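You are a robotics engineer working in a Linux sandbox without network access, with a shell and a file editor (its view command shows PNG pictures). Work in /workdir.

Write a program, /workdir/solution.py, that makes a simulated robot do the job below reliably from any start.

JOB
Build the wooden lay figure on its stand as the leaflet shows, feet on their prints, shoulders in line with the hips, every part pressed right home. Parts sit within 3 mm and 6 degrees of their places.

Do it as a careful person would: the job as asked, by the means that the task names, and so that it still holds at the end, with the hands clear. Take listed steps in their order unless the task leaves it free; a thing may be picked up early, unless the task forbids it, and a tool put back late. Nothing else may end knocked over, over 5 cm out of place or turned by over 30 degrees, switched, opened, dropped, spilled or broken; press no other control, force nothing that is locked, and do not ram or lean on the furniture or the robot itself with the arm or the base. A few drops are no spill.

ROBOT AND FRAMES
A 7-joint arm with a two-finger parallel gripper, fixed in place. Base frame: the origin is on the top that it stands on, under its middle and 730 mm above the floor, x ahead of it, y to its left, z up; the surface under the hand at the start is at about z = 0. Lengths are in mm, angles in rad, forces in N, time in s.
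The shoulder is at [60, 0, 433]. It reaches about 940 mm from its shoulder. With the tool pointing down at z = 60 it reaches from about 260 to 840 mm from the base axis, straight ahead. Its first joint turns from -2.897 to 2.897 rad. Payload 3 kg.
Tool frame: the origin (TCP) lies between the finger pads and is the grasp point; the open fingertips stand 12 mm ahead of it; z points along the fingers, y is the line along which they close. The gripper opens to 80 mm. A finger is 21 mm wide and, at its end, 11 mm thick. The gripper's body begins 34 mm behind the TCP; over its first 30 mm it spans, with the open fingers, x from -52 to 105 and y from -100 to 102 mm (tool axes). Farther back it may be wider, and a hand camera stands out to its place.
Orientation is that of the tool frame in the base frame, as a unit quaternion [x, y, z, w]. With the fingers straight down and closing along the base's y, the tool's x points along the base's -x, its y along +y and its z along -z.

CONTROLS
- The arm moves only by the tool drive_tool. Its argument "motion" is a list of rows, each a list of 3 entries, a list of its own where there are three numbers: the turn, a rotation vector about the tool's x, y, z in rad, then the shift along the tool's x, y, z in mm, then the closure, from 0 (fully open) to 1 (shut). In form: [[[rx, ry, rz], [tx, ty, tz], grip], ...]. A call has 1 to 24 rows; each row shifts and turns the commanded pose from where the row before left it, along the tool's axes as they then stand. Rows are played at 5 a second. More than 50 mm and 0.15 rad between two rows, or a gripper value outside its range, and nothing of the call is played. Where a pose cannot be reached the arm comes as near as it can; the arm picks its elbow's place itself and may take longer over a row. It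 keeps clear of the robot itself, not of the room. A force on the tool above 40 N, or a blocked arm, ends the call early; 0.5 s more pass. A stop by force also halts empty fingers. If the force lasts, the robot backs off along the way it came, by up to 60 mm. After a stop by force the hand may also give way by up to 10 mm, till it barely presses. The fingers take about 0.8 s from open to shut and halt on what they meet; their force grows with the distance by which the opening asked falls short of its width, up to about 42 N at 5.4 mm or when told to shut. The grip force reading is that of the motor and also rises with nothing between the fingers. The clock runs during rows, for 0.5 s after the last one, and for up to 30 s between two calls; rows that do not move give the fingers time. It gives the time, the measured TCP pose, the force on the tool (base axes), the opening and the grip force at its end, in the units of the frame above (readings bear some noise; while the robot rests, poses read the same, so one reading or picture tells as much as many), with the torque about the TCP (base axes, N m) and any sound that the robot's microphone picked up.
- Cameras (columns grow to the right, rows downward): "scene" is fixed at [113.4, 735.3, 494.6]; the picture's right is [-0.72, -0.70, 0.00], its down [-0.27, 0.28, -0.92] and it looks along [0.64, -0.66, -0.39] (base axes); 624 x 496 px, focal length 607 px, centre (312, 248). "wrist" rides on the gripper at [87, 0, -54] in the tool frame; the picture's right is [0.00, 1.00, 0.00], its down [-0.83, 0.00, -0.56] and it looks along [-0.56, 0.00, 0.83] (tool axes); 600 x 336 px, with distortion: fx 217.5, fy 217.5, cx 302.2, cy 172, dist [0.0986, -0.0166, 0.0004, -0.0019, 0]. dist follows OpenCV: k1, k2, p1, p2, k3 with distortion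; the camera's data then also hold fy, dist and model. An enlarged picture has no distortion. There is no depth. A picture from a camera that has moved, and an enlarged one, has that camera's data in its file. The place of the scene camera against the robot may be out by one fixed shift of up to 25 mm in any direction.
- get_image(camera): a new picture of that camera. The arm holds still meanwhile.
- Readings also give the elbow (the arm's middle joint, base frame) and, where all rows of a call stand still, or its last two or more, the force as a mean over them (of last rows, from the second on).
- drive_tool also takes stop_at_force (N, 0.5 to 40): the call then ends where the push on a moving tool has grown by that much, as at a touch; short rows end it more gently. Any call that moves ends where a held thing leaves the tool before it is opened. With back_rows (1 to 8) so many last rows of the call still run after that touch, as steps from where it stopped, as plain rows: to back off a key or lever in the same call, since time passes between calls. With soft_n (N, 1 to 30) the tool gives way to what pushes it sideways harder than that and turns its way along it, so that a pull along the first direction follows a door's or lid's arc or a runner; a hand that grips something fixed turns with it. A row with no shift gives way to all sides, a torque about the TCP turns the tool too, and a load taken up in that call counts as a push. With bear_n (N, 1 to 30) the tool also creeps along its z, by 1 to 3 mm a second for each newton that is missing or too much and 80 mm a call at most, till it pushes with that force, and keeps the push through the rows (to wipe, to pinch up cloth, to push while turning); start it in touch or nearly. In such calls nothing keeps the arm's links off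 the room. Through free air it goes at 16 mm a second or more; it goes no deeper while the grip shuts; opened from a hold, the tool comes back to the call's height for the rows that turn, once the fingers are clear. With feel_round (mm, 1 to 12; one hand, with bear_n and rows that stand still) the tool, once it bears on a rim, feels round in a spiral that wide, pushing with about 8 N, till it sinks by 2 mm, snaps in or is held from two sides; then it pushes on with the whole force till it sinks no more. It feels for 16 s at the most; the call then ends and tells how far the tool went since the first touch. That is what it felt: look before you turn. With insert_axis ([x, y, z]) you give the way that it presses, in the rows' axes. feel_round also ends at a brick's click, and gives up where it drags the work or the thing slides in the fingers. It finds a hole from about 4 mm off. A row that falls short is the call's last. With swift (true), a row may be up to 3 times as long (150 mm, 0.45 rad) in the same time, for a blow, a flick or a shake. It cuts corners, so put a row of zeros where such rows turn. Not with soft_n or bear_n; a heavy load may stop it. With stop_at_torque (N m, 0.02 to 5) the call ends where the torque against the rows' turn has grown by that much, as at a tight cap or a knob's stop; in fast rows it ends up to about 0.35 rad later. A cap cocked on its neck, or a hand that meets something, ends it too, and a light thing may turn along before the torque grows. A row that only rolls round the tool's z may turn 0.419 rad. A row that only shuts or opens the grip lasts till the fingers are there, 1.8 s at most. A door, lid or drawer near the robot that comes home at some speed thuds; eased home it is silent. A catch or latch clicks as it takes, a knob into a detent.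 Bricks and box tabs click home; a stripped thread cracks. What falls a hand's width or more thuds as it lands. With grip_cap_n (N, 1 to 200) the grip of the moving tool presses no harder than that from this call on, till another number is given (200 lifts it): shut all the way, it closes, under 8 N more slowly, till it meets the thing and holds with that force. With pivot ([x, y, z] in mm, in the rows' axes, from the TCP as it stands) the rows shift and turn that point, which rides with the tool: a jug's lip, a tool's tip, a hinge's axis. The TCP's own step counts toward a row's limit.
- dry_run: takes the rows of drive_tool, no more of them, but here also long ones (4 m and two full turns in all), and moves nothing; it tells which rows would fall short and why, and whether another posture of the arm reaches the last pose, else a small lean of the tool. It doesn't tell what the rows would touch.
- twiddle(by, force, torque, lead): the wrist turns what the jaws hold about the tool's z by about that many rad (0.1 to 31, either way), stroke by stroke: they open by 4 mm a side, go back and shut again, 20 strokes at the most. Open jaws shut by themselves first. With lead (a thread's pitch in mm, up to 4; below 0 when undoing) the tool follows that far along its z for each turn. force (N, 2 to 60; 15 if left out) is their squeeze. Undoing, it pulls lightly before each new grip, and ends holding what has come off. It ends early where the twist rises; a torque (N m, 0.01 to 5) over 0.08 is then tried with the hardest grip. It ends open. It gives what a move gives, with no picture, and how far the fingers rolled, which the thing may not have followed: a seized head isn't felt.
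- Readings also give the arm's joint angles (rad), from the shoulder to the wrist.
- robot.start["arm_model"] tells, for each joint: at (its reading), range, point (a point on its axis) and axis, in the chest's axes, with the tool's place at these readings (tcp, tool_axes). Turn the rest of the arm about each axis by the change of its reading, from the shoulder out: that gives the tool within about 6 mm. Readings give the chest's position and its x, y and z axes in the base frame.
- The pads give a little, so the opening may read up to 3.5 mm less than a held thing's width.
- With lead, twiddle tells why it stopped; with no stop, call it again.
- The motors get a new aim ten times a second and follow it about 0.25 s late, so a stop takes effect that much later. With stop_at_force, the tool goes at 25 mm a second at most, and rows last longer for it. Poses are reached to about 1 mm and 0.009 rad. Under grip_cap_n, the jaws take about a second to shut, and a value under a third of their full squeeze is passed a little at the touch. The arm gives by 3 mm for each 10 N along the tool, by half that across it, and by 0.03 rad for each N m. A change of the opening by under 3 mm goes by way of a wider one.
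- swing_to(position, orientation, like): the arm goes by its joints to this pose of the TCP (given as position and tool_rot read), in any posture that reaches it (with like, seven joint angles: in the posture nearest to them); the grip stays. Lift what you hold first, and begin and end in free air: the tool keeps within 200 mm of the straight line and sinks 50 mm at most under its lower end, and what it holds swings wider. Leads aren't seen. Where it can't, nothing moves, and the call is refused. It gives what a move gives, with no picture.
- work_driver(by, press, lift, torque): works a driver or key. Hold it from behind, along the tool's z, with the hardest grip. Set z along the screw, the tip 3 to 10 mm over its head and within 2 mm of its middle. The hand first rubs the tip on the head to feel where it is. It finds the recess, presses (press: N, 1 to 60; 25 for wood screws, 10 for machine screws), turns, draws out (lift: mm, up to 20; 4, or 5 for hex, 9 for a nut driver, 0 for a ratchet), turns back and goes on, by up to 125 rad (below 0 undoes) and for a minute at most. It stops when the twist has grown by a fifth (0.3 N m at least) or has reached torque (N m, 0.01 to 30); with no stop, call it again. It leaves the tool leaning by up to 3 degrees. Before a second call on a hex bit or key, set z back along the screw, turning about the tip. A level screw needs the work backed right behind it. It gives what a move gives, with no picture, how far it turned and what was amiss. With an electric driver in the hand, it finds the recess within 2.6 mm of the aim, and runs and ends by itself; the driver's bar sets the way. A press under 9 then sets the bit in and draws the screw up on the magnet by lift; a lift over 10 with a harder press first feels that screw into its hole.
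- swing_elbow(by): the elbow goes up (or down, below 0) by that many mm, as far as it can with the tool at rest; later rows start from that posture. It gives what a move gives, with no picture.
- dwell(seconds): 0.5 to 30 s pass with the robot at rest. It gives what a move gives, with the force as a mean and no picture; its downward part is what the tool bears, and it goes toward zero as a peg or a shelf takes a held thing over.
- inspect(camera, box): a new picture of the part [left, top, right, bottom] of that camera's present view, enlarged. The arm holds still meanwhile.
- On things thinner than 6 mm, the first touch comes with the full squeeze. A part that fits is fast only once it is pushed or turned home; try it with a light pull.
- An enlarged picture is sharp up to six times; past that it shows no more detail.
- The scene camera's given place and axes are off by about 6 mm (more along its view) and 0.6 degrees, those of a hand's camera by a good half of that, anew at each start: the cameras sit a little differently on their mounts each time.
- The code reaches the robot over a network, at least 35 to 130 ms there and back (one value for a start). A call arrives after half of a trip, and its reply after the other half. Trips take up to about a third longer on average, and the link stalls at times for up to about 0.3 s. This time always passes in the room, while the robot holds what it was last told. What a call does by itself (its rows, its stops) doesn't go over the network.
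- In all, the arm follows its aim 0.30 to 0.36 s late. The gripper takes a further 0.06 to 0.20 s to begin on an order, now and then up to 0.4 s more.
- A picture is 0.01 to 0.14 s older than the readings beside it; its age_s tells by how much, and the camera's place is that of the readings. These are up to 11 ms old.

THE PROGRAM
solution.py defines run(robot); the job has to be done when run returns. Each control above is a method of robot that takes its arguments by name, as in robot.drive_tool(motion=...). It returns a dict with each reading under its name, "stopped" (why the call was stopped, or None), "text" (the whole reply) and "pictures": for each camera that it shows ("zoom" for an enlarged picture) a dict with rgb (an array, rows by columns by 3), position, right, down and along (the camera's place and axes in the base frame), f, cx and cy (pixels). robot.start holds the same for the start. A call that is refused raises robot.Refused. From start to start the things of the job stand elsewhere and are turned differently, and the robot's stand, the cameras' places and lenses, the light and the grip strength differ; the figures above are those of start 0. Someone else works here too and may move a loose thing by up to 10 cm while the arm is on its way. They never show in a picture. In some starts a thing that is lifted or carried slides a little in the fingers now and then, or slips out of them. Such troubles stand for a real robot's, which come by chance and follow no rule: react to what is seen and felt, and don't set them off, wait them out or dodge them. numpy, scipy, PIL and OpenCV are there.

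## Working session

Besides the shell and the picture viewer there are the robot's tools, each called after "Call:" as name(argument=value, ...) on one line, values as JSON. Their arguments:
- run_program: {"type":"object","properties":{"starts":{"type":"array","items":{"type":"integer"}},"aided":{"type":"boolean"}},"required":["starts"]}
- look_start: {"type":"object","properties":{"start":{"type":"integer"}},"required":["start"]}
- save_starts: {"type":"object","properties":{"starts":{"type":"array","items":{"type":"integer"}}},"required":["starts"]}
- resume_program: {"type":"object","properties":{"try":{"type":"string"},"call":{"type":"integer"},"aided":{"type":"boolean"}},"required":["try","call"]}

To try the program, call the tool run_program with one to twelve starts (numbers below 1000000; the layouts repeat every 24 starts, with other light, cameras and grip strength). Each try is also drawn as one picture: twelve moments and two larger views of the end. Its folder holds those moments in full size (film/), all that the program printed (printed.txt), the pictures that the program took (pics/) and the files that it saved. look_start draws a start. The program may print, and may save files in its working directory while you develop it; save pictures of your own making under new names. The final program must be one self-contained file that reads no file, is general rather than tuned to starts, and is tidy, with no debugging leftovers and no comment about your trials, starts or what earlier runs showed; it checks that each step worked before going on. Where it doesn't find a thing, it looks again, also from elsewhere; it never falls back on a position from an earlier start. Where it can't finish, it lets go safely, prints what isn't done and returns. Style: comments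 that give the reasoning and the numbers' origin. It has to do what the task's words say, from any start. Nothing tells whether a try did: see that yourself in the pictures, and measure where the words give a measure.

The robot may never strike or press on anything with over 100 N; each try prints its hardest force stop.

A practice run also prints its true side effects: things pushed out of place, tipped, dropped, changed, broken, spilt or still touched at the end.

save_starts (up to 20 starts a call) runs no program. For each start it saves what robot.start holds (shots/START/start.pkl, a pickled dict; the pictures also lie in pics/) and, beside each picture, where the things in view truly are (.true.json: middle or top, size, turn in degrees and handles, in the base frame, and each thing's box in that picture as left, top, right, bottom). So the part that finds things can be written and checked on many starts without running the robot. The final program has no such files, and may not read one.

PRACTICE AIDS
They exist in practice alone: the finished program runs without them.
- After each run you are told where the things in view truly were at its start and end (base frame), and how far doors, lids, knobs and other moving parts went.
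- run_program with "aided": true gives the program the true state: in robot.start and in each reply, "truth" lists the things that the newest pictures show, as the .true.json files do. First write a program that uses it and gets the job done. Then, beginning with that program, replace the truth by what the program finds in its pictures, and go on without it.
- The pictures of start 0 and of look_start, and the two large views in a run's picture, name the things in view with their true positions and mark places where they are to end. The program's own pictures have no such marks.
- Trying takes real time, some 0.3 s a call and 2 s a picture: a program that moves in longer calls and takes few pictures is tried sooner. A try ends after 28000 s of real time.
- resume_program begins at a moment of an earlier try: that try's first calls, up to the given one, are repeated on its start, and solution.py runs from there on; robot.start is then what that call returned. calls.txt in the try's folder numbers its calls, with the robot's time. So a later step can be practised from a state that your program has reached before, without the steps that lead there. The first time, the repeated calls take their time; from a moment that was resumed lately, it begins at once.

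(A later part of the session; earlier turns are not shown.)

```bash
cd /workdir; cat src/i_plan.py
```

```text
# ---------------------------------------------------------------------------
# Choosing a grip with which a part can be both taken and put in its place.
# ---------------------------------------------------------------------------
def holds(kind):
    """Where a part has two opposite faces for the pads: (pose with y along the closing line, width, cost)."""
    if kind == "arm":
        found = [(shift(*SHOULDER) @ turn(a * EZ) @ DOWN, 17.6, 0) for a in circle(2)]
        # Farther from the peg, a slight turn in the fingers moves it more.
        for a, b, share, width, cost in ((SHOULDER, ELBOW, 0.4, 15.2, 0.4), (SHOULDER, ELBOW, 0.6, 14.2, 0.6),
                                         (ELBOW, WRIST, 0.38, 12.9, 1.5)):
            along = shift(*a + share * (b - a)) @ swing(EZ, b - a)
            found += [(along @ turn(c * EZ), width, cost) for c in circle(12)]
        return found
    # The widest ring near the top (height, width, spin, cost), so that the squeeze has no slope to act on.
    rings = {"foot": [(16.4, 15.1, a, 0) for a in circle(12)], "shin": [(40, 18, 0, 0)], "thigh": [(50, 22.8, 0, 0)],
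             "pelvis": [(10, 32.8, 0, 0), (8, 52.2, np.pi / 2, 1)], "waist": [(8.5, 25.8, 0, 0)],
             "chest": [(27, 33.8, 0, 0), (39, 54.5, np.pi / 2, 1)], "neck": [(11, 13.4, 0, 0)],
             "head": [(20, 25.3, 0, 0)]}[kind]
    if kind != "head":  # the pin is a last resort: a short slide and the part is gone
        rings += [(HEIGHT[kind] + 5, 5, a, 1.5) for a in circle(12)[:{"foot": 12, "pelvis": 6, "chest": 6}.get(kind, 1)]]
    return [(shift(0, 0, z) @ turn(a * EZ) @ DOWN, width, cost) for z, width, a, cost in rings]


# Where on the pad the part is touched (x, z, cost): the nearer to its border, the sooner it is lost.
CONTACTS = sorted(((x, z, (x / 7) ** 2 + ((z - GROOVE) / 7) ** 2) for x in (0, -3, 3, -6, 6)
                   for z in (GROOVE, 5, 7, 8.5, 10, 11)), key=lambda contact: contact[2])


def outward(kind, pose_):
    """The way to leave by: an upright arm moves aside as it rises, so that its hand stays clear."""
    return EZ + pose_[:3, 0] if kind == "arm" and pose_[2, 2] > 0.9 else EZ


class Stop:
    """Where the hand holds a part at rest, with its ways in and out when empty and when laden."""

    def __init__(self, place, tool, lift, opening, empty, laden, cost):
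        self.place, self.tool, self.lift, self.opening = place, tool, lift, opening
        self.empty, self.laden, self.cost = empty, laden, cost


class Site:
    """The poses that a part has, or may be given, at one end of a move; each with a cost."""

    def __init__(self, world, part, places, costs=0.0, lift=5.0):
        self.kind, self.shape, self.places, self.lift = part.kind, part.shape, np.array(places), lift
        self.costs, self.shunned = np.broadcast_to(costs, len(places)), np.reshape(world.shunned, (-1, 4, 4))
        self.space, self.kinematics = world.space(without=[part]), world.robot.kinematics

    def leaning(self, grip):
        """The cost of each place with that grip, from the tool's attitude alone: best upright, with level pads."""
        tools = self.places @ grip
        down, askew = -tools[:, 2, 2], abs(tools[:, 2, 1])
        sane = (down > -0.2) & (askew < 0.55) & (self.space.height(tools[:, :3, 3] - 180 * tools[:, :3, 2]) > 60)
        return np.where(sane, self.costs + 1.2 * (1 - down) + 2 * askew, np.inf)

    def reach(self, grip, width):
        """Postures and costs for each place; inf where the arm can't get or the hand plainly has no room."""
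        tools, costs = self.places @ grip, self.leaning(grip)
        for k in np.flatnonzero(costs < np.inf):
            tried = (norm((self.shunned - tools[k])[:, :3, 3]) < 25) & (norm(rotvec(inv(self.shunned) @ tools[k])) < 0.3)
            costs[k] += 2.5 * tried.sum() if self.space.hand_gap(tools[k] @ shift(0, 0, -16), width + 8) > 0 else np.inf
        postures, strains = np.zeros((len(tools), 7)), np.full(len(tools), np.inf)
        far = norm(tools[:, :3, 3] - self.kinematics.points[0]) > 900
        tools[far] = tools[far] @ shift(0, 0, -10)  # at the end of the arm's reach, the fingertips may just do
        near_base = norm((tools[:, :3, 3] - 200 * tools[:, :3, 2] - self.kinematics.points[0])[:, :2]) < 270
        # Close to the base, a rolled forearm puts the wrist beside the tool instead of between it and the column.
        for twists, allowed in (([0], True), ([-2.4, -1.2, 1.2, 2.4], near_base)):
            left = np.repeat(np.flatnonzero((costs < np.inf) & (strains == np.inf) & allowed), len(twists))
            if len(left):
                q, strain = self.kinematics.solve(tools[left], twist=np.resize(twists, len(left)))
                room = self.space.link_gaps(q)
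                strain += np.where(room > 2, 0.5 * (len(twists) > 1) + np.maximum(1 - room / 20, 0), np.inf)
                order = np.argsort(-strain)  # the best is written last
                postures[left[order]], strains[left[order]] = q[order], strain[order]
        return postures, costs + strains

    def stop(self, grip, width, reach=None, limit=np.inf):
        """The cheapest clear way to hold the part here with that grip, if there is one that costs under `limit`."""
        best, load, (postures, costs) = None, apply(inv(grip), self.shape.sparse_skin), reach or self.reach(grip, width)
        for k in np.argsort(costs):
            tool, lifted = self.places[k] @ grip, shift(0, 0, self.lift) @ self.places[k] @ grip
            if costs[k] >= limit:
                break
            for opening, price in ((min(width + 16, FULLY_OPEN), 0), (width + 8, 0.4)):
                gap = min(self.space.hand_gap(tool, opening), self.space.hand_gap(tool, width))
                cost = costs[k] + price + 1.5 * max(0, 1 - gap / 8) ** 2
                if gap < TIGHT or cost >= limit:
                    continue
                (q,), (strain,) = self.kinematics.solve(tool, postures[k])
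                if strain == np.inf or self.space.hand_gap(lifted, width) < TIGHT:
                    break
                laden = self.space.way_out(lifted, q, width, load, outward(self.kind, self.places[k]))
                empty = laden and self.space.plus(apply(self.places[k], self.shape.skin)).way_out(tool, q, opening)
                if empty:
                    best, limit = Stop(self.places[k], tool, self.lift, opening, empty, laden, cost), cost - 0.1
                    break
        return best


class Move:
    """The cheapest grip for taking a part from one site to another; `cost` is inf if none is under `limit`."""

    TILTS = np.radians([0, *np.outer([12, 24, 35, 45, 57, 70, 90, 105, 120], [1, -1]).ravel()])
    # In a corner the fingers may have to come askew; closing, they turn the light part to suit them.
    SKEWS = [(np.eye(4), 0.0)] + [(turn(np.radians(angle) * axis), 1.5 + angle / 15)
                                  for angle in (14, 28, 42) for axis in (EX, -EX, EZ, -EZ)]

    def __init__(self, part, source, target, limit):
        self.part, self.cost, self.limit = part, np.inf, limit
        queue, ticket = [], itertools.count()
        for (hold, width, cost), tilt in itertools.product(holds(part.kind), self.TILTS):
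            final = hold @ turn(tilt * EY)
            leaving = target.leaning(final).min()
            for skew, price in self.SKEWS if leaving < np.inf else []:
                first = hold @ skew @ turn(tilt * EY)
                # Askew, the part spans more of a pad's 20 mm.
                wide = (width + 20 * np.sqrt(1 - min(skew[1, 1], 1) ** 2)) / skew[1, 1]
                queue.append((cost + price + source.leaning(first).min() + leaving, next(ticket),
                              (first, final, wide, width, cost + price), None))
        # Best first: a grip is looked at more closely only while it may still beat the best one so far.
        heapq.heapify(queue)
        reaches = {}
        while queue and queue[0][0] < self.limit:
            _, _, option, detail = heapq.heappop(queue)
            first, final, wide, width, cost = option
            if detail:
                self.consider(source, target, *option, *detail)
            elif wide < FULLY_OPEN - 8 and (taking := source.reach(first, wide))[1].min() < np.inf:
                if final.tobytes() not in reaches:
                    reaches[final.tobytes()] = target.reach(final, width)
                leaving = reaches[final.tobytes()]
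                for x, z, price in CONTACTS:
                    heapq.heappush(queue, (cost + price + taking[1].min() + leaving[1].min(), next(ticket), option,
                                           (np.array([x, 0, z]), price, taking, leaving)))

    def consider(self, source, target, first, final, wide, width, cost, contact, price, taking, leaving):
        first, final, cost = first @ shift(*-contact), final @ shift(*-contact), cost + price
        # The rest of the part has to stay 0.8 mm clear of the fingers, but for a bulge of 0.5 mm beside the touch.
        if gaps_to_hand(*apply(inv(final), self.part.shape.skin).T, width + 2.6).min() < 0.8:
            return
        take = source.stop(first, wide, taking, self.limit - cost - leaving[1].min())
        leave = take and target.stop(final, width, leaving, self.limit - cost - take.cost)
        if leave:
            self.first, self.final, self.width, self.contact, self.take, self.leave = first, final, width, contact, take, leave
            self.cost = cost + take.cost + leave.cost
            self.limit = self.cost - 0.25  # a slightly better one isn't worth the search


def source_of(world, part):
    racked = part.kind == "arm" and apply(inv(world.bench), part.pose[:3, 3])[2] > RACK_TOP[2, 3] - 10
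    return Site(world, part, part.twins(24), lift=PEG_LENGTH + 5 if racked else 5)


def hover_height(kind):
    """With its bore or peg 4 mm clear of the figure."""
    return (PEG_LENGTH if kind == "arm" else PIN_LENGTH) + 4


def homes_of(world, part):
    places = np.concatenate([Part(part.kind, world.stand @ home).twins(24) for home in world.due()[1]])
    return Site(world, part, places, lift=hover_height(part.kind))


def restings(kind):
    """How a part may be left on the mat: (attitude, height above the mat, cost)."""
    if kind == "arm":
        # One that lies on its edge can't be turned to suit the figure. Let go of at a slant, it topples onto its back.
        return [(lie, 0, 0) for lie in lies(kind)[:2]] + [
            (turn(slant * EX) @ lie, 8, 0.5) for lie in lies(kind)[2:] for slant in (-0.4, 0.4)]
    # So low down the hand has no room to turn a foot by a full quarter, but from 25 degrees it topples onto its sole.
    slants = [(turn(0.44 * axis), 0, 0.5) for axis in (EY, -EY, -EX) if kind == "foot"]
    return [(np.eye(4), 0, 0)] + slants + [(twin, 0, 2) for lie in lies(kind)[1:] for twin in Part(kind, lie).twins(2)]


def parking_for(world, part):
    """Free spots on the mat within easy reach: upright if that can be done, else lying."""
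    spots = apply(world.bench, grid(*map(np.arange, MAT_LOW + 45, MAT_HIGH - 40, (15, 15)), [MAT_LEVEL]))
    space = world.space(without=[part])
    tall = cKDTree(space.columns.T[space.columns[2] > spots[0, 2] + 5, :2])
    room = np.minimum(tall.query(spots[:, :2])[0], 110)
    # The arm is nimblest about 500 mm out, and the hand needs 150 mm from the figure to lean any way.
    worth = room - 0.3 * abs(norm(spots[:, :2]) - 500) - np.maximum(170 - norm(spots - world.stand[:3, 3]), 0)
    worth[norm(spots - part.middle()) < 40] -= 100  # its present place has been found wanting
    worth[room < part.shape.radius + 8] = -np.inf
    places, costs = [], []
    for rank in range(2):
        spot = spots[np.argmax(worth)]
        worth[norm(spots - spot) < 70] -= 100
        for attitude, height, cost in restings(part.kind):
            lowest = apply(attitude, part.shape.corners)[:, 2].min()
            resting = shift(*-apply(attitude, part.shape.centre)[:2], height - lowest) @ attitude
            places += [shift(*spot) @ turn(a * EZ) @ resting for a in circle(8)]
            costs += [0.4 * rank + cost] * 8
    return Site(world, part, places, costs)


def homing(world, part, limit):
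    return Move(part, source_of(world, part), homes_of(world, part), limit)


def parking(world, part, limit):
    return Move(part, source_of(world, part), parking_for(world, part), limit)


def after(world, move):
    """The world as it will be once the part is parked, and that part."""
    later, parked = copy(world), Part(move.part.kind, move.leave.place)
    later.loose = [parked if part is move.part else part for part in world.loose]
    return later, parked
```

```bash
cd /workdir; cat src/j_job.py
```

```text
# ---------------------------------------------------------------------------
# The job.
# ---------------------------------------------------------------------------
IN_HAND = (3, 0.7, 3, 0.06, 0.15, 0.06)  # the pads centre a part, but it may slide and swivel between them
EASY, HARD, DESPERATE = 4.0, 7.0, 13.0  # limits for a Move's cost
FIRM = 6.0  # N: twice what latches a joint
UNLATCHED = ("pelvis", "arm")  # these only rest in their places; all other joints latch with a snap
MOST_SETBACKS, MOST_PARKINGS, MOST_RESEATINGS = 25, 3, 2  # in all, for each kind of part, and for each place


class Builder:
    def __init__(self, controls):
        self.robot = Robot(controls)
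        self.world = World(self.robot)
        self.move = None  # the one by which the held part was taken
        self.calibrated = self.surveyed = self.looked_ahead = self.finished = False
        self.setbacks = self.setbacks_at_grip = 0
        self.parked, self.reseated = Counter(), Counter()

    def work(self):
        while not self.finished and self.setbacks < MOST_SETBACKS:
            try:
                self.advance()
            except (Trouble, self.robot.controls.Refused) as trouble:
                print(f"Setback: {trouble}.")
                self.setbacks, self.surveyed = self.setbacks + 1, False

    def advance(self):
        """Do the next thing that the state of the work calls for."""
        world = self.world
        if self.robot.opening < 1.5:  # even a pin reads 3 mm
            world.held = None
        if not self.calibrated:
            world.find_stand()
            world.calibrate_wrist()
            self.calibrated = True
        elif not self.surveyed:
            if world.leaflet is None:
                world.find_leaflet()
            world.survey()
            if not world.scene_aligned:
                world.align_scene()
            self.surveyed = True
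        elif world.held:
            self.deliver()
        elif self.can_mend():
            self.reseat(*world.amiss)
        elif world.due()[0]:
            self.fetch(self.clear_ahead() or self.choose())
        else:
            self.look_over()

    def can_mend(self):
        return self.world.amiss and self.reseated[self.world.amiss[1].tobytes()] < MOST_RESEATINGS

    def open_joints(self):
        """How many of the figure's joints have not been heard to latch, or have been heard to come loose."""
        return sum(kind not in UNLATCHED for kind, _ in self.world.built) - self.robot.latched

    def look_over(self):
        """The last check. Joints that are open are latched by a push on the head, which passes through them all."""
        world = self.world
        world.review()
        if world.due()[0]:
            raise Trouble(f"the {world.due()[0]} has come off")
        if not self.can_mend() and self.open_joints() > 0:
            kind, (home,) = STEPS[-1]
            world.amiss = Part(kind, world.stand @ home), home
        self.finished = not self.can_mend()

    def clear_ahead(self):
        """A move that brings forward a part which the finished figure would put out of reach, or None."""
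        world, later = self.world, copy(self.world)
        if self.looked_ahead or world.due()[0] in ("foot", "shin"):  # so far the figure is lower than a loose thigh
            return None
        for kind, homes in STEPS:
            parts = [part for part in later.loose if part.kind == kind]
            for part in parts if kind != world.due()[0] and not self.parked[kind] else []:
                if parking(later, part, EASY).cost == np.inf and (move := parking(world, part, EASY)).cost < np.inf:
                    return move
            if parts:
                later.built = later.built + [(kind, home) for home in homes]
                later.loose = [part for part in later.loose if part.kind != kind]
        self.looked_ahead = True
        return None

    def choose(self):
        """The next move toward the leaflet's next step."""
        world, kind = self.world, self.world.due()[0]
        parts, may_park = [part for part in world.loose if part.kind == kind], self.parked[kind] < MOST_PARKINGS
        if not parts:
            raise Trouble(f"no {kind} is to be seen")
        # The harder of a pair goes first, so that it has the choice of places.
        for direct in sorted((homing(world, part, HARD) for part in parts), key=lambda move: -move.cost):
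            if direct.cost > EASY and may_park:  # laid down in the open, it may be taken in a better way
                limit = min(direct.cost - 1.5, HARD)
                move = parking(world, direct.part, limit)
                if move.cost < limit and (direct.cost == np.inf or homing(*after(world, move), limit).cost < limit):
                    return move
            if direct.cost < np.inf:
                return direct
        neighbours = [other for other in world.loose if other.kind != kind and not self.parked[other.kind]
                      and any(norm(other.middle() - part.middle()) < 70 + part.shape.radius for part in parts)]
        for plan, candidates, limit in ((parking, neighbours, HARD), (parking, parts * may_park, DESPERATE),
                                        (homing, parts, DESPERATE)):
            for part in candidates:
                if (move := plan(world, part, limit)).cost < np.inf:
                    return move
        raise Trouble(f"the {kind} can't be gripped")

    def grip(self, move):
        world, robot, part, take = self.world, self.robot, move.part, move.take
        space = world.space()
        world.step_clear(space)
        robot.open_to(take.opening)
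        world.shunned.append(take.tool)  # till it has worked
        world.travel(space, *take.empty)
        world.check_parts()
        robot.feel_to(shift(*25 * unit((take.empty[0] - take.tool)[:3, 3])) @ take.tool, 10)
        tool = world.refit(part).pose @ inv(part.pose) @ take.tool
        robot.feel_to(tool)
        robot.settle(tool, move.contact, 0.7)
        robot.open_to(0)
        if not max(move.width - 5, 1.5) < robot.opening < take.opening - 6:
            found = robot.opening
            robot.open_to(take.opening)
            raise Trouble(f"the fingers closed to {found} mm on a {part.kind} of {move.width} mm")
        world.shunned.pop()
        world.loose.remove(part)
        world.held = Part(part.kind, inv(move.final), IN_HAND, move.contact)
        self.move, self.setbacks_at_grip = move, self.setbacks

    def fetch(self, move):
        self.grip(move)
        self.robot.feel_to(shift(0, 0, move.take.lift) @ self.robot.tool, 3)
        self.robot.feel_to(move.take.laden[0], 10)

    def measure(self, at_figure=False):
        """Find how the part sits in the fingers; at the figure, also where that stands as the cameras see it."""
        world, robot, held, pinch = self.world, self.robot, self.world.held, self.move.contact
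        views = world.close_views(apply(robot.tool, held.middle()) - 8 * EZ * at_figure,
                                  held.shape.radius + (28 if at_figure else 15))
        others = world.fixtures() + world.loose

        def fitted(start, searches):
            part = Part(held.kind, start, IN_HAND, pinch)
            fit([part], views, searches, others, SCENE_SLACK)
            return part

        part = fitted(held.pose, (3, 1.5, 0.8))
        if part.support < max(0.6, held.support - 0.1):  # it may have slid, rolled or swivelled: search, then refine
            for scatter in np.repeat([1.7, 0.6], [70, 15]):
                nudge = shift(*pinch) @ step(scatter * world.chance.normal(0, IN_HAND) * [1, 0, 1, 1, 1, 0.5])
                other = fitted(nudge @ shift(*-pinch) @ (held if scatter > 1 else part).pose, (4, 2, 0.8))
                part = other if other.support > part.support + 0.02 else part
        if at_figure:
            figure = world.figure((2, 2, 0.5, 0.002, 0.002, 0.01))
            fit([part, figure], views, (4, 2, 1.2, 0.7), world.surroundings() + world.loose, SCENE_SLACK)
            self.figure_support = figure.support, figure.seen
            if figure.support > 0.35:
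                world.stand = levelled(figure.pose)
            elif figure.seen > 25:
                raise Trouble("the figure isn't where it was")
        if part.support < 0.45:
            raise Trouble(f"the {held.kind} can't be made out in the fingers")
        world.held = part

    def deliver(self):
        """Mount the held part if it is due and the grip allows. After two setbacks with it, a fresh grip is best."""
        world = self.world
        world.step_clear(world.space())
        if self.setbacks < self.setbacks_at_grip + 2:
            self.measure()
            stop = world.held.kind == world.due()[0] and homes_of(world, world.held).stop(
                inv(world.held.pose), self.move.width, limit=HARD)
            if stop:
                return self.mount(stop)
        return self.set_down()

    def tool_over(self, seat, height):
        """The tool's pose with the held part at that height over a seat on the stand."""
        return self.world.stand @ shift(0, 0, height) @ seat @ inv(self.world.held.pose)

    def height_over(self, seat):
        return (inv(self.world.stand @ seat) @ self.robot.tool @ self.world.held.pose)[2, 3]

    def hover(self, seat, height):
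        """Bring the part over its seat, till pictures of both show it within 0.6 mm: a third of what a pin catches."""
        robot = self.robot
        robot.feel_to(self.tool_over(seat, height + 2))
        for _ in range(3):
            self.measure(at_figure=True)
            mouth, goal = self.world.held.pose[:3, 3], self.tool_over(seat, height)
            miss = apply(goal, mouth) - apply(robot.tool, mouth)
            if norm(miss[:2]) < 0.6 and norm(rotvec(inv(goal) @ robot.tool)) < 0.03:
                return
            robot.feel_to(goal, 3)
            robot.settle(goal, mouth)
            if norm(miss[:2]) < 1.5:
                return

    def press(self, seat, aside=(0, 0, 0)):
        """Push the part down on its seat; True if it snapped home.

        On top of its pin it gets 4 N only, and on a tight stretch of the way up to 24 N. Once home it gets enough to
        latch the joints below it too, if any are open; but an arm hangs beside the fingers, and would turn in them.
        """
        robot, kind, before = self.robot, self.world.held.kind, self.robot.latched
        robot.drive(shift(*aside) @ self.tool_over(seat, -1), 1.2, stop_at_force=5)
        for _ in range(14):
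            above = self.height_over(seat)
            harder = kind == "head" or kind != "arm" and self.open_joints() + (kind not in UNLATCHED) > 0
            wanted = 4 if above > 7 else 24 if above > 2 else 2 * FIRM if harder else FIRM
            self.trace(above)
            if robot.force[2] > wanted:
                break
            robot.bear(wanted + 1)
        robot.bear(4)
        return robot.latched > before and above < 2.5

    def trace(self, above):
        pass

    def mount(self, stop):
        world, robot, kind = self.world, self.robot, self.world.held.kind
        seat = inv(world.stand) @ stop.place
        world.travel(world.space(), *stop.laden)
        self.measure()
        for aside in np.r_[np.zeros((2, 3)), ring(1.6, 1.6, 0, 5)]:  # twice as aimed, then round about
            self.hover(seat, stop.lift)
            if self.press(seat, aside):
                break
            if self.height_over(seat) < 7:  # without a snap, it may only have slid up between the fingers
                self.measure(at_figure=True)
                if self.height_over(seat) < 7:
                    break
            robot.drive(self.tool_over(seat, stop.lift), 2)
        else:
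            world.shunned.append(stop.tool)
            raise Trouble(f"the {kind} didn't go home")
        self.leave_on(min(world.due()[1], key=lambda home: norm((home - seat)[:3, 3])), stop)

    def reseat(self, part, home):
        """Grip a part of the figure that isn't quite home, turn it into line and press it down again."""
        world, robot = self.world, self.robot
        self.reseated[home.tobytes()] += 1
        whole, world.built = world.built, [entry for entry in world.built if entry[1] is not home]
        site = Site(world, part, part.twins(24), lift=0)
        move = Move(part, site, site, HARD)
        try:
            if move.cost < np.inf:
                world.loose.append(part)
                self.grip(move)
                now = inv(world.stand) @ robot.tool @ world.held.pose
                seat = min(Part(part.kind, home).twins(360), key=lambda seat: norm((seat - now)[:3, :3].ravel()))
                self.press(seat)
                self.leave_on(home, move.take)
        finally:  # whatever happens, the hand must not pull at the figure
            if world.held:
                self.let_go(move.take)
            if part in world.loose:
                world.loose.remove(part)
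            if move.cost == np.inf:
                world.built = whole

    def let_go(self, stop):
        self.world.held = None
        self.robot.open_to(stop.opening)
        self.robot.feel_to(shift(*(stop.empty[0] - stop.tool)[:3, 3]) @ self.robot.tool, 8)

    def leave_on(self, home, stop):
        """Let go of the part on the figure, and see that it stays in its place."""
        world, kind, count = self.world, self.world.held.kind, len(self.world.built)
        world.built.append((kind, home))
        self.let_go(stop)
        shape = SHAPES[kind]
        world.judge(world.close_views(apply(world.stand @ home, shape.centre), shape.radius + 25), count)
        if len(world.built) == count:
            raise Trouble(f"the {kind} didn't stay in its place")
        if world.amiss:
            world.review()

    def set_down(self):
        """Leave the held part on a free spot or, failing that, where it came from."""
        world, robot, held = self.world, self.robot, self.world.held
        stop = parking_for(world, held).stop(inv(held.pose), self.move.width) or self.move.take
        world.travel(world.space(), *stop.laden)
        # It may have slid since it was last seen, so the whole way down is felt.
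        robot.drive(shift(0, 0, stop.lift) @ stop.tool, 5, stop_at_force=4)
        if not robot.stopped:
            robot.drive(shift(0, 0, -1.5) @ stop.tool, 1.5, stop_at_force=4)
        world.loose.append(Part(held.kind, stop.place))
        self.parked[held.kind] += 1
        self.surveyed = stop.place[2, 2] > 0.99  # if it isn't standing, it may roll or topple
        self.let_go(stop)

    def stand_down(self):
        """Leave nothing in the hand and the hand clear, and tell what isn't done."""
        world, robot = self.world, self.robot
        if world.held:
            try:
                self.set_down()
            except (Trouble, robot.controls.Refused):  # lower it onto whatever lies below
                robot.drive(shift(0, 0, -robot.tool[2, 3]) @ robot.tool, 5, stop_at_force=3)
                world.held = None
                robot.open_to(min(robot.opening + 12, FULLY_OPEN))
        if world.bench is not None:
            with suppress(Trouble, robot.controls.Refused):
                world.look_round(apply(world.stand, [150 * EZ]), 400, 1, on_table=False)  # well back from the figure
        if world.wanted():
            print(f"Not done: {', '.join(world.wanted())} not on the figure.")
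        elif world.amiss:
            print(f"Not done: the {world.amiss[0].kind} may not be right home.")
        else:
            print("The figure is built." if self.finished else "Not done: the figure could not be checked.")


def run(robot):
    builder = Builder(robot)
    try:
        builder.work()
    finally:
        builder.stand_down()
```

```bash
cd /workdir; grep -v '^$' runs/032_start10/printed.txt | cut -c1-260 | sed -n '1,400p' | awk '/HOME waist/{f=1} f' | head -90; find runs -name log.pkl | xargs ls -la | tail -30
```

```text
#363 t681   HOME waist 8 open 0
#363 t681   TRUE ball[ -0.6   0.3 181.7] y-26.7 t0.0
#363 t681 FETCH chest [464. 229.  35.] cost 0.0 w34 c0,2 t0>0 skew 0 to [581. 100. 213.]
#370 t693   refit 0.81 [ 0.2 -1.   0.1]
#376 t705   lifted w 31.7
#378 t705   measure 0.78 slide [0.6 0.1 0.6] [-0.2 -0.3  0.5] w 31.7 
#378 t705   mount cost 0.0 tilt 0
#384 t714   measure 0.73 slide [0.7 0.1 0.5] [-0.2 -0.2 -0.3] w 31.7 
#387 t716   measure 0.76 slide [0.6 0.1 0.6] [-0.  -0.2 -0. ] w 31.7 fig 0.70/120 stand [-0.6 -0.  -0.1] y0.7
#393 t726     . drive_tool  F [0.1, -0.5, 2.8] w 31.7 ['heard: snap']
#397 t730   press True 0.1:0,-0,3 0.1:0,-1,5 0.1:-0,-0,5 0.1:0,-0,7
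#401 t734   judge base 0.64 chest 0.75/205 [-0.1  0.1  0.2] 0.2 
#401 t734   HOME chest 9 open 0
#401 t734   TRUE chest[  0.5  -0.  212.7] y0.3 t0.0
#401 t734 FETCH arm [494. -23.  15.] cost 2.2 w15 c0,10 t7>0 skew 0 to [497. 272.  17.]
#408 t760   refit 0.66 [ 0.1  0.2 -0.3]
#416 t774   lifted w 13.6
#418 t774   measure 0.72 slide [-0.3  0.1  0.7] [ 0.4 -0.6  0.7] w 13.6 
#418 t774   PARK
#467 t862   judge base 0.75 foot 0.66/204 [-0.7  0.5  0.6] 1.2 | foot 0.61/225 [-0.4  0.4  0.3] 1.3 | shin 0.74/320 [0.2 0.3 0.2] 0.4 | shin 0.80/269 [0.1 0.1 0.4] 0.5 | thigh 0.66/296 [-0.4  0.5  1. ] 0.4 | thigh 0.70/235 [-0.3  0.5  1. ] 0.9 | pelvis 0.71/32
#467 t862 survey 20s 4 of 4 strays 2 neck[285 222] arm[352  16] arm_[481 226] head[373 225]
#467 t862 choose cpu 15
#467 t862 FETCH arm [481. 226.  16.] cost 4.8 w13 c0,7 t2>90 skew 0 to [562.  99. 257.]
#474 t903   refit 0.73 [ 0.5 -0.3 -0.3]
#482 t917   lifted w 11.3
#484 t917   measure 0.72 slide [0.1 0.1 1.8] [ 1.3  0.2 -0.5] w 11.3 
#484 t917   mount cost 2.2 tilt 89
#493 t934   measure 0.73 slide [0.  0.1 2. ] [ 1.6  0.3 -0.4] w 11.3 
#496 t937   measure 0.72 slide [-0.   0.1  2.1] [ 1.6  0.3 -0.4] w 11.4 fig 0.64/42 stand [-0.5 -0.3  0.1] y0.9
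#503 t949   press False 0.0:-0,-1,1 -1.2:-0,0,4 -1.8:0,-1,5 -2.3:-0,1,6 -2.3:-0,1,6 -2.9:-1,0,6
#505 t949 TROUBLE
Setback: the figure isn't where it was.
#575 t1072   judge base 0.76 foot 0.63/235 [0.2 0.1 0.1] 0.4 | foot 0.64/198 [-0.1  0.2  0.1] 0.7 | shin 0.84/264 [-0.   0.3  0.2] 0.1 | shin 0.81/308 [-0.   0.2  0.2] 0.2 | thigh 0.67/286 [-0.1  0.2  0. ] 0.3 | thigh 0.71/261 [0.2 0.5 1. ] 0.5 | pelvis 0.16/3
#649 t1229   judge base 0.72 foot 0.64/242 [-0.   0.1  0.1] 0.9 | foot 0.63/210 [0.1 0.1 0. ] 0.5 | shin 0.84/296 [-0.1  0.3  0.2] 0.2 | shin 0.83/338 [-0.   0.2  0.2] 0.2 | thigh 0.66/402 [-0.2  0.2  0.1] 0.3 | thigh 0.69/352 [-0.   0.4  0.2] 0.3 
#696 t1314 survey 84s 3 of 6 strays 0 neck[285 222] head[373 225] arm[352  15]
#698 t1314   measure 0.50 slide [-0.2 -0.6 -2.2] [0.8 3.2 2.4] w 11.1 
#698 t1314   PARK
#709 t1357     . drive_tool stopped in row 6: the force on the tool changed by F [0.2, -0.2, 1.4] w 11.5 []
#742 t1412   judge base 0.72 foot 0.66/219 [-0.1  0.1  0.2] 1.1 | foot 0.67/230 [-0.1  0.1  0.2] 1.0 | shin 0.79/337 [0.  0.1 0.1] 0.2 | shin 0.78/323 [0.1 0.  0.2] 0.3 | thigh 0.66/379 [-0. -0. -0.] 0.2 | thigh 0.74/243 [ 0.3  0.  -0.2] 0.2 
#748 t1435 survey 35s 7 of 7 strays 0 neck[285 222] head[373 225] chest_[471 273] pelvis_[434 235] arm[352  15] arm_[481 231] waist?_[442 245]
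#748 t1435 choose cpu 46
#748 t1435 FETCH pelvis [434. 235.  26.] cost 7.3 w52 c-3,5 t7>89 skew 28 to [578. 100. 168.]
#753 t1473   refit 0.83 [ 0.4  0.1 -0.2]
#755 t1477     . drive_tool  F [-0.4, 1.4, 4.8] w 41.4 []
#756 t1479 TROUBLE
Setback: the fingers closed to 41.4 mm on a pelvis of 52.2 mm.
#790 t1533   judge base 0.73 foot 0.63/175 [-0.   0.4  0.3] 1.1 | foot 0.65/194 [0.1 0.2 0.2] 1.9 | shin 0.77/284 [0.2 0.3 0.1] 0.2 | shin 0.81/261 [0.1 0.3 0.2] 0.2 | thigh 0.67/420 [0.1 0.2 0. ] 0.2 | thigh 0.70/380 [ 0.2  0.5 -0.1] 0.4 
#796 t1551 survey 35s 7 of 7 strays 0 neck[285 222] head[373 225] chest_[469 275] pelvis_[433 237] arm[352  15] arm_[483 232] waist?_[441 247]
#796 t1551 choose cpu 55
#796 t1551 FETCH pelvis [433. 237.  27.] cost 8.0 w52 c0,11 t18>70 skew 28 to [577. 100. 168.]
#800 t1587   refit 0.82 [0.5 0.3 0.1]
#804 t1593     . drive_tool  F [2.7, -0.3, 8.9] w 38.4 []
#805 t1596 TROUBLE
Setback: the fingers closed to 38.4 mm on a pelvis of 52.2 mm.
#840 t1648   judge base 0.72 foot 0.65/237 [0.1 0.3 0.2] 0.6 | foot 0.64/236 [-0.2  0.2  0.2] 0.6 | shin 0.82/343 [0.2 0.2 0.1] 0.3 | shin 0.82/343 [-0.   0.3  0.2] 0.3 | thigh 0.71/463 [-0.1  0.3 -0.2] 0.4 | thigh 0.73/424 [ 0.1  0.5 -0.1] 0.5 
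#848 t1671 survey 34s 7 of 7 strays 0 neck[285 222] head[373 225] chest_[472 274] pelvis_[436 236] arm[352  15] arm_[485 231] waist?_[451 252]
#848 t1671 choose cpu 40
#848 t1671 FETCH waist [451. 252.  26.] cost 6.8 w26 c0,5 t12>15 skew 28 to [504.  -5.  21.]
#853 t1711   refit 0.71 [0.7 0.6 0.1]
#857 t1721   lifted w 32.3
#859 t1721 TROUBLE
Setback: the waist can't be made out in the fingers.
#894 t1778 TROUBLE
Setback: the stand isn't to be seen.
#931 t1834 TROUBLE
Setback: the stand isn't to be seen.
#931 t1834   PARK
#938 t1854     . drive_tool stopped in row 20: the force on the tool changed b F [0.3, 0.0, 0.4] w 32.2 []
Not done: pelvis, waist, chest, arm, arm, neck, head not on the figure.
#942 t1864 END built 6 setbacks 6 open -2 cpu 594
-rw-r--r-- 1 agent agent 11408341 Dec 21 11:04 runs/022_start9/log.pkl
-rw-r--r-- 1 agent agent 10894765 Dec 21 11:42 runs/025_start0/log.pkl
-rw-r--r-- 1 agent agent  5235041 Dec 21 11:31 runs/025_start19/log.pkl
-rw-r--r-- 1 agent agent 11135994 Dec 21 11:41 runs/025_start21/log.pkl
-rw-r--r-- 1 agent agent 13075755 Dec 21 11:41 runs/025_start9/log.pkl
-rw-r--r-- 1 agent agent  4015456 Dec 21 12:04 runs/027_start21/log.pkl
-rw-r--r-- 1 agent agent 11285104 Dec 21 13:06 runs/028_start0/log.pkl
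-rw-r--r-- 1 agent agent 12243659 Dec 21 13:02 runs/028_start19/log.pkl
-rw-r--r-- 1 agent agent 20904399 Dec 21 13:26 runs/028_start3/log.pkl
-rw-r--r-- 1 agent agent 15708932 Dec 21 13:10 runs/028_start9/log.pkl
-rw-r--r-- 1 agent agent 11813035 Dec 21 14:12 runs/030_start1/log.pkl
-rw-r--r-- 1 agent agent 16208967 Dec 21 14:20 runs/030_start2/log.pkl
-rw-r--r-- 1 agent agent 14693028 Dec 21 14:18 runs/030_start4/log.pkl
-rw-r--r-- 1 agent agent 12788481 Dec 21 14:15 runs/030_start5/log.pkl
-rw-r--r-- 1 agent agent 27457600 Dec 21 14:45 runs/030_start6/log.pkl
-rw-r--r-- 1 agent agent 13144131 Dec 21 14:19 runs/030_start7/log.pkl
-rw-r--r-- 1 agent agent 17294043 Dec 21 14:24 runs/030_start8/log.pkl
-rw-r--r-- 1 agent agent 18725323 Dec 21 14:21 runs/030_start9/log.pkl
-rw-r--r-- 1 agent agent  1845878 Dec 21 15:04 runs/031_start4/log.pkl
-rw-r--r-- 1 agent agent  1837846 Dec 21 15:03 runs/031_start6/log.pkl
-rw-r--r-- 1 agent agent  1850571 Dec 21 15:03 runs/031_start7/log.pkl
-rw-r--r-- 1 agent agent 14219590 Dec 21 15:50 runs/032_start1/log.pkl
-rw-r--r-- 1 agent agent 20519613 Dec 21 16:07 runs/032_start10/log.pkl
-rw-r--r-- 1 agent agent 12450152 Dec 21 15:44 runs/032_start11/log.pkl
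-rw-r--r-- 1 agent agent 13163856 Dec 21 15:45 runs/032_start12/log.pkl
-rw-r--r-- 1 agent agent 22871792 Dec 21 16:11 runs/032_start13/log.pkl
-rw-r--r-- 1 agent agent 12030019 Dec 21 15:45 runs/032_start14/log.pkl
-rw-r--r-- 1 agent agent 18406912 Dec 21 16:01 runs/032_start15/log.pkl
-rw-r--r-- 1 agent agent 12827727 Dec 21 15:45 runs/032_start16/log.pkl
-rw-r--r-- 1 agent agent 17104092 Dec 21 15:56 runs/032_start17/log.pkl
```

View /workdir/runs/032_start10/film.png

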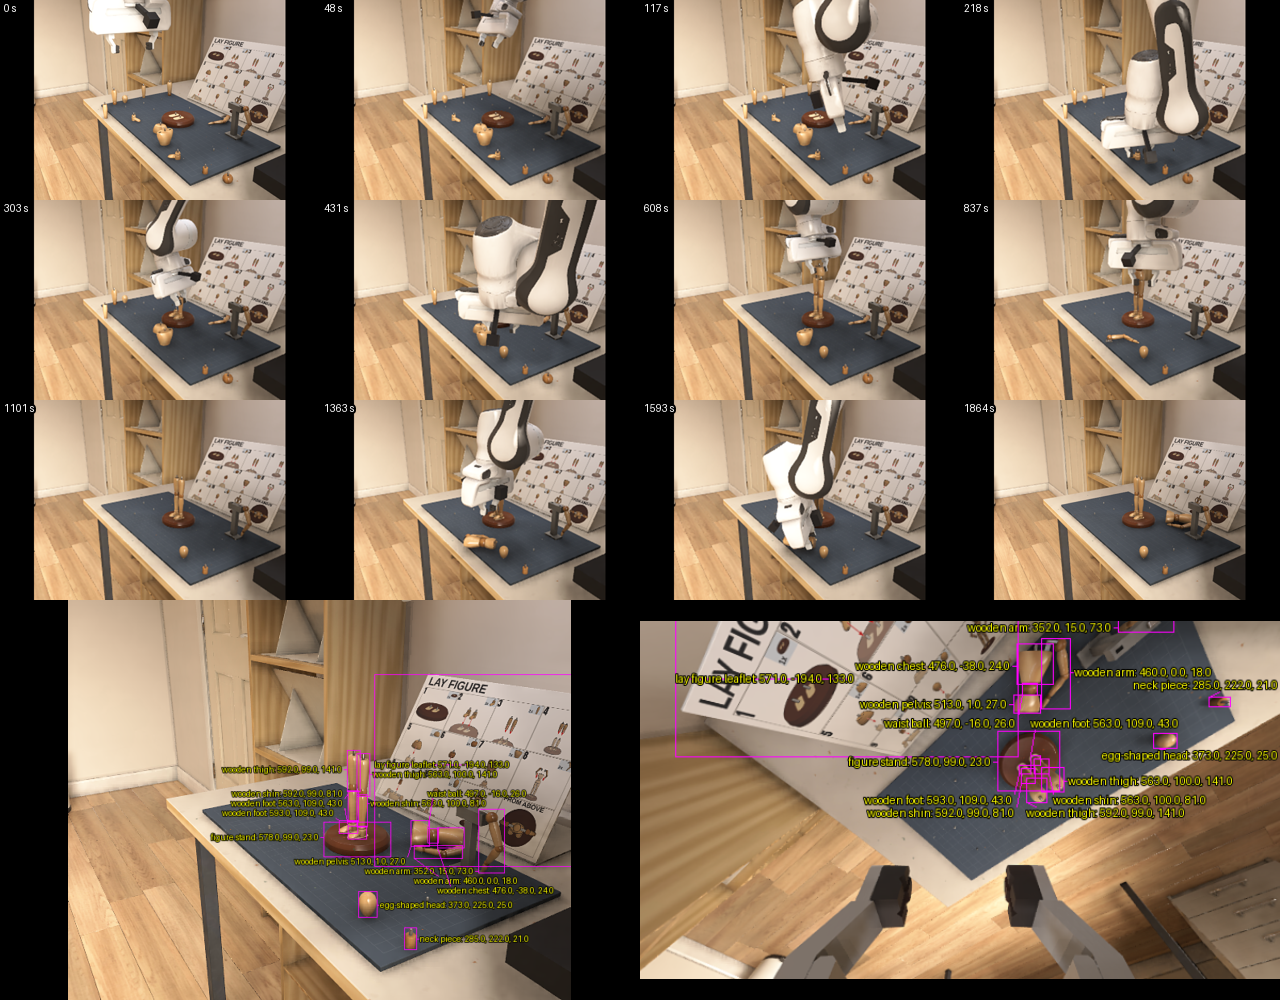

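```bash
cd /workdir; cat t/ev.py; cat t/edit.py; cat py; ls runs/032_start10 runs/032_start10/pics | head -20; sed -n '500,515p' runs/032_start10/calls.txt | cut -c1-200
```

```text
from dev import *
class C: pass
def events(r): return getlog(r)['ev']
def world_of(r,st,D=None):
    D=D or getlog(r); c=C(); c.start=D['start']; w=World(Robot(c)); R=w.robot
    R.tool,R.q,R.opening,R.mount,R.scene_eye=st['tool'],st['q'],st['opening'],st['mount'],st['scene_eye']
    w.bench,w.leaflet,w.table,w.strays,w.shunned=st['bench'],st['leaflet'],st['table'],st['strays'],st['shunned']
    w.stand=st.get('stand',st['bench'])
    w.built=[(k,next(h for kk,hs in STEPS for h in hs if kk==k and np.allclose(h,p))) for k,p in st['built']]
    w.loose=[]
    for k,p,s in st['loose']: w.loose.append(Part(k,p)); w.loose[-1].sure=s
    if st['held']: w.held=Part(*st['held'],IN_HAND,np.array([0,0,2.5]))
    return w
def at(r,call,tag=None):
    D=getlog(r); e=next(e for e in D['ev'] if e[0]!='truth' and e[1]>=call and (tag is None or e[0]==tag)); return world_of(r,e[2],D),undump(e[3])
if __name__=='__main__':
    r=sys.argv[1]; ims=[]
    for c in sys.argv[2:]:
        w,V=at(r,int(c)); B=[w.figure(FIXED)]+([w.held] if w.held else [])+w.loose
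        ims+=[overlay(v,B,k=720/v.size[0]) for v in V[-3:]]
    mont(ims,'v/a.jpg',2,1)
def sub(f,a,b,n=1):
    f='/workdir/'+f; s=open(f).read(); assert s.count(a)>=1,(f,a)
    assert n!=1 or s.count(a)==1,(f,a,s.count(a))
    open(f,'w').write(s.replace(a,b))
def between(f,a,b,new):
    """replace from the start of a up to the start of b"""
    f='/workdir/'+f; s=open(f).read(); i=s.index(a); j=len(s) if b is None else s.index(b,i+1)
    open(f,'w').write(s[:i]+new+s[j:])
#!/bin/bash
cd /workdir; PYTHONPATH=$PYTHONPATH:/workdir exec python3 "$@"
runs/032_start10:
calls.txt
film.png
log.pkl
printed.txt
solution.py
500 945.5 s drive_tool
501 946.6 s drive_tool
502 947.7 s drive_tool
503 948.8 s drive_tool
504 948.9 s inspect
505 949.0 s inspect
506 951.1 s drive_tool
507 958.8 s drive_tool
508 961.5 s drive_tool
509 965.4 s drive_tool
510 966.7 s drive_tool
511 967.8 s swing_to
512 967.8 s inspect
513 970.0 s drive_tool
514 971.0 s swing_to
515 971.0 s inspectls: cannot access 'runs/032_start10/pics': No such file or directory
```

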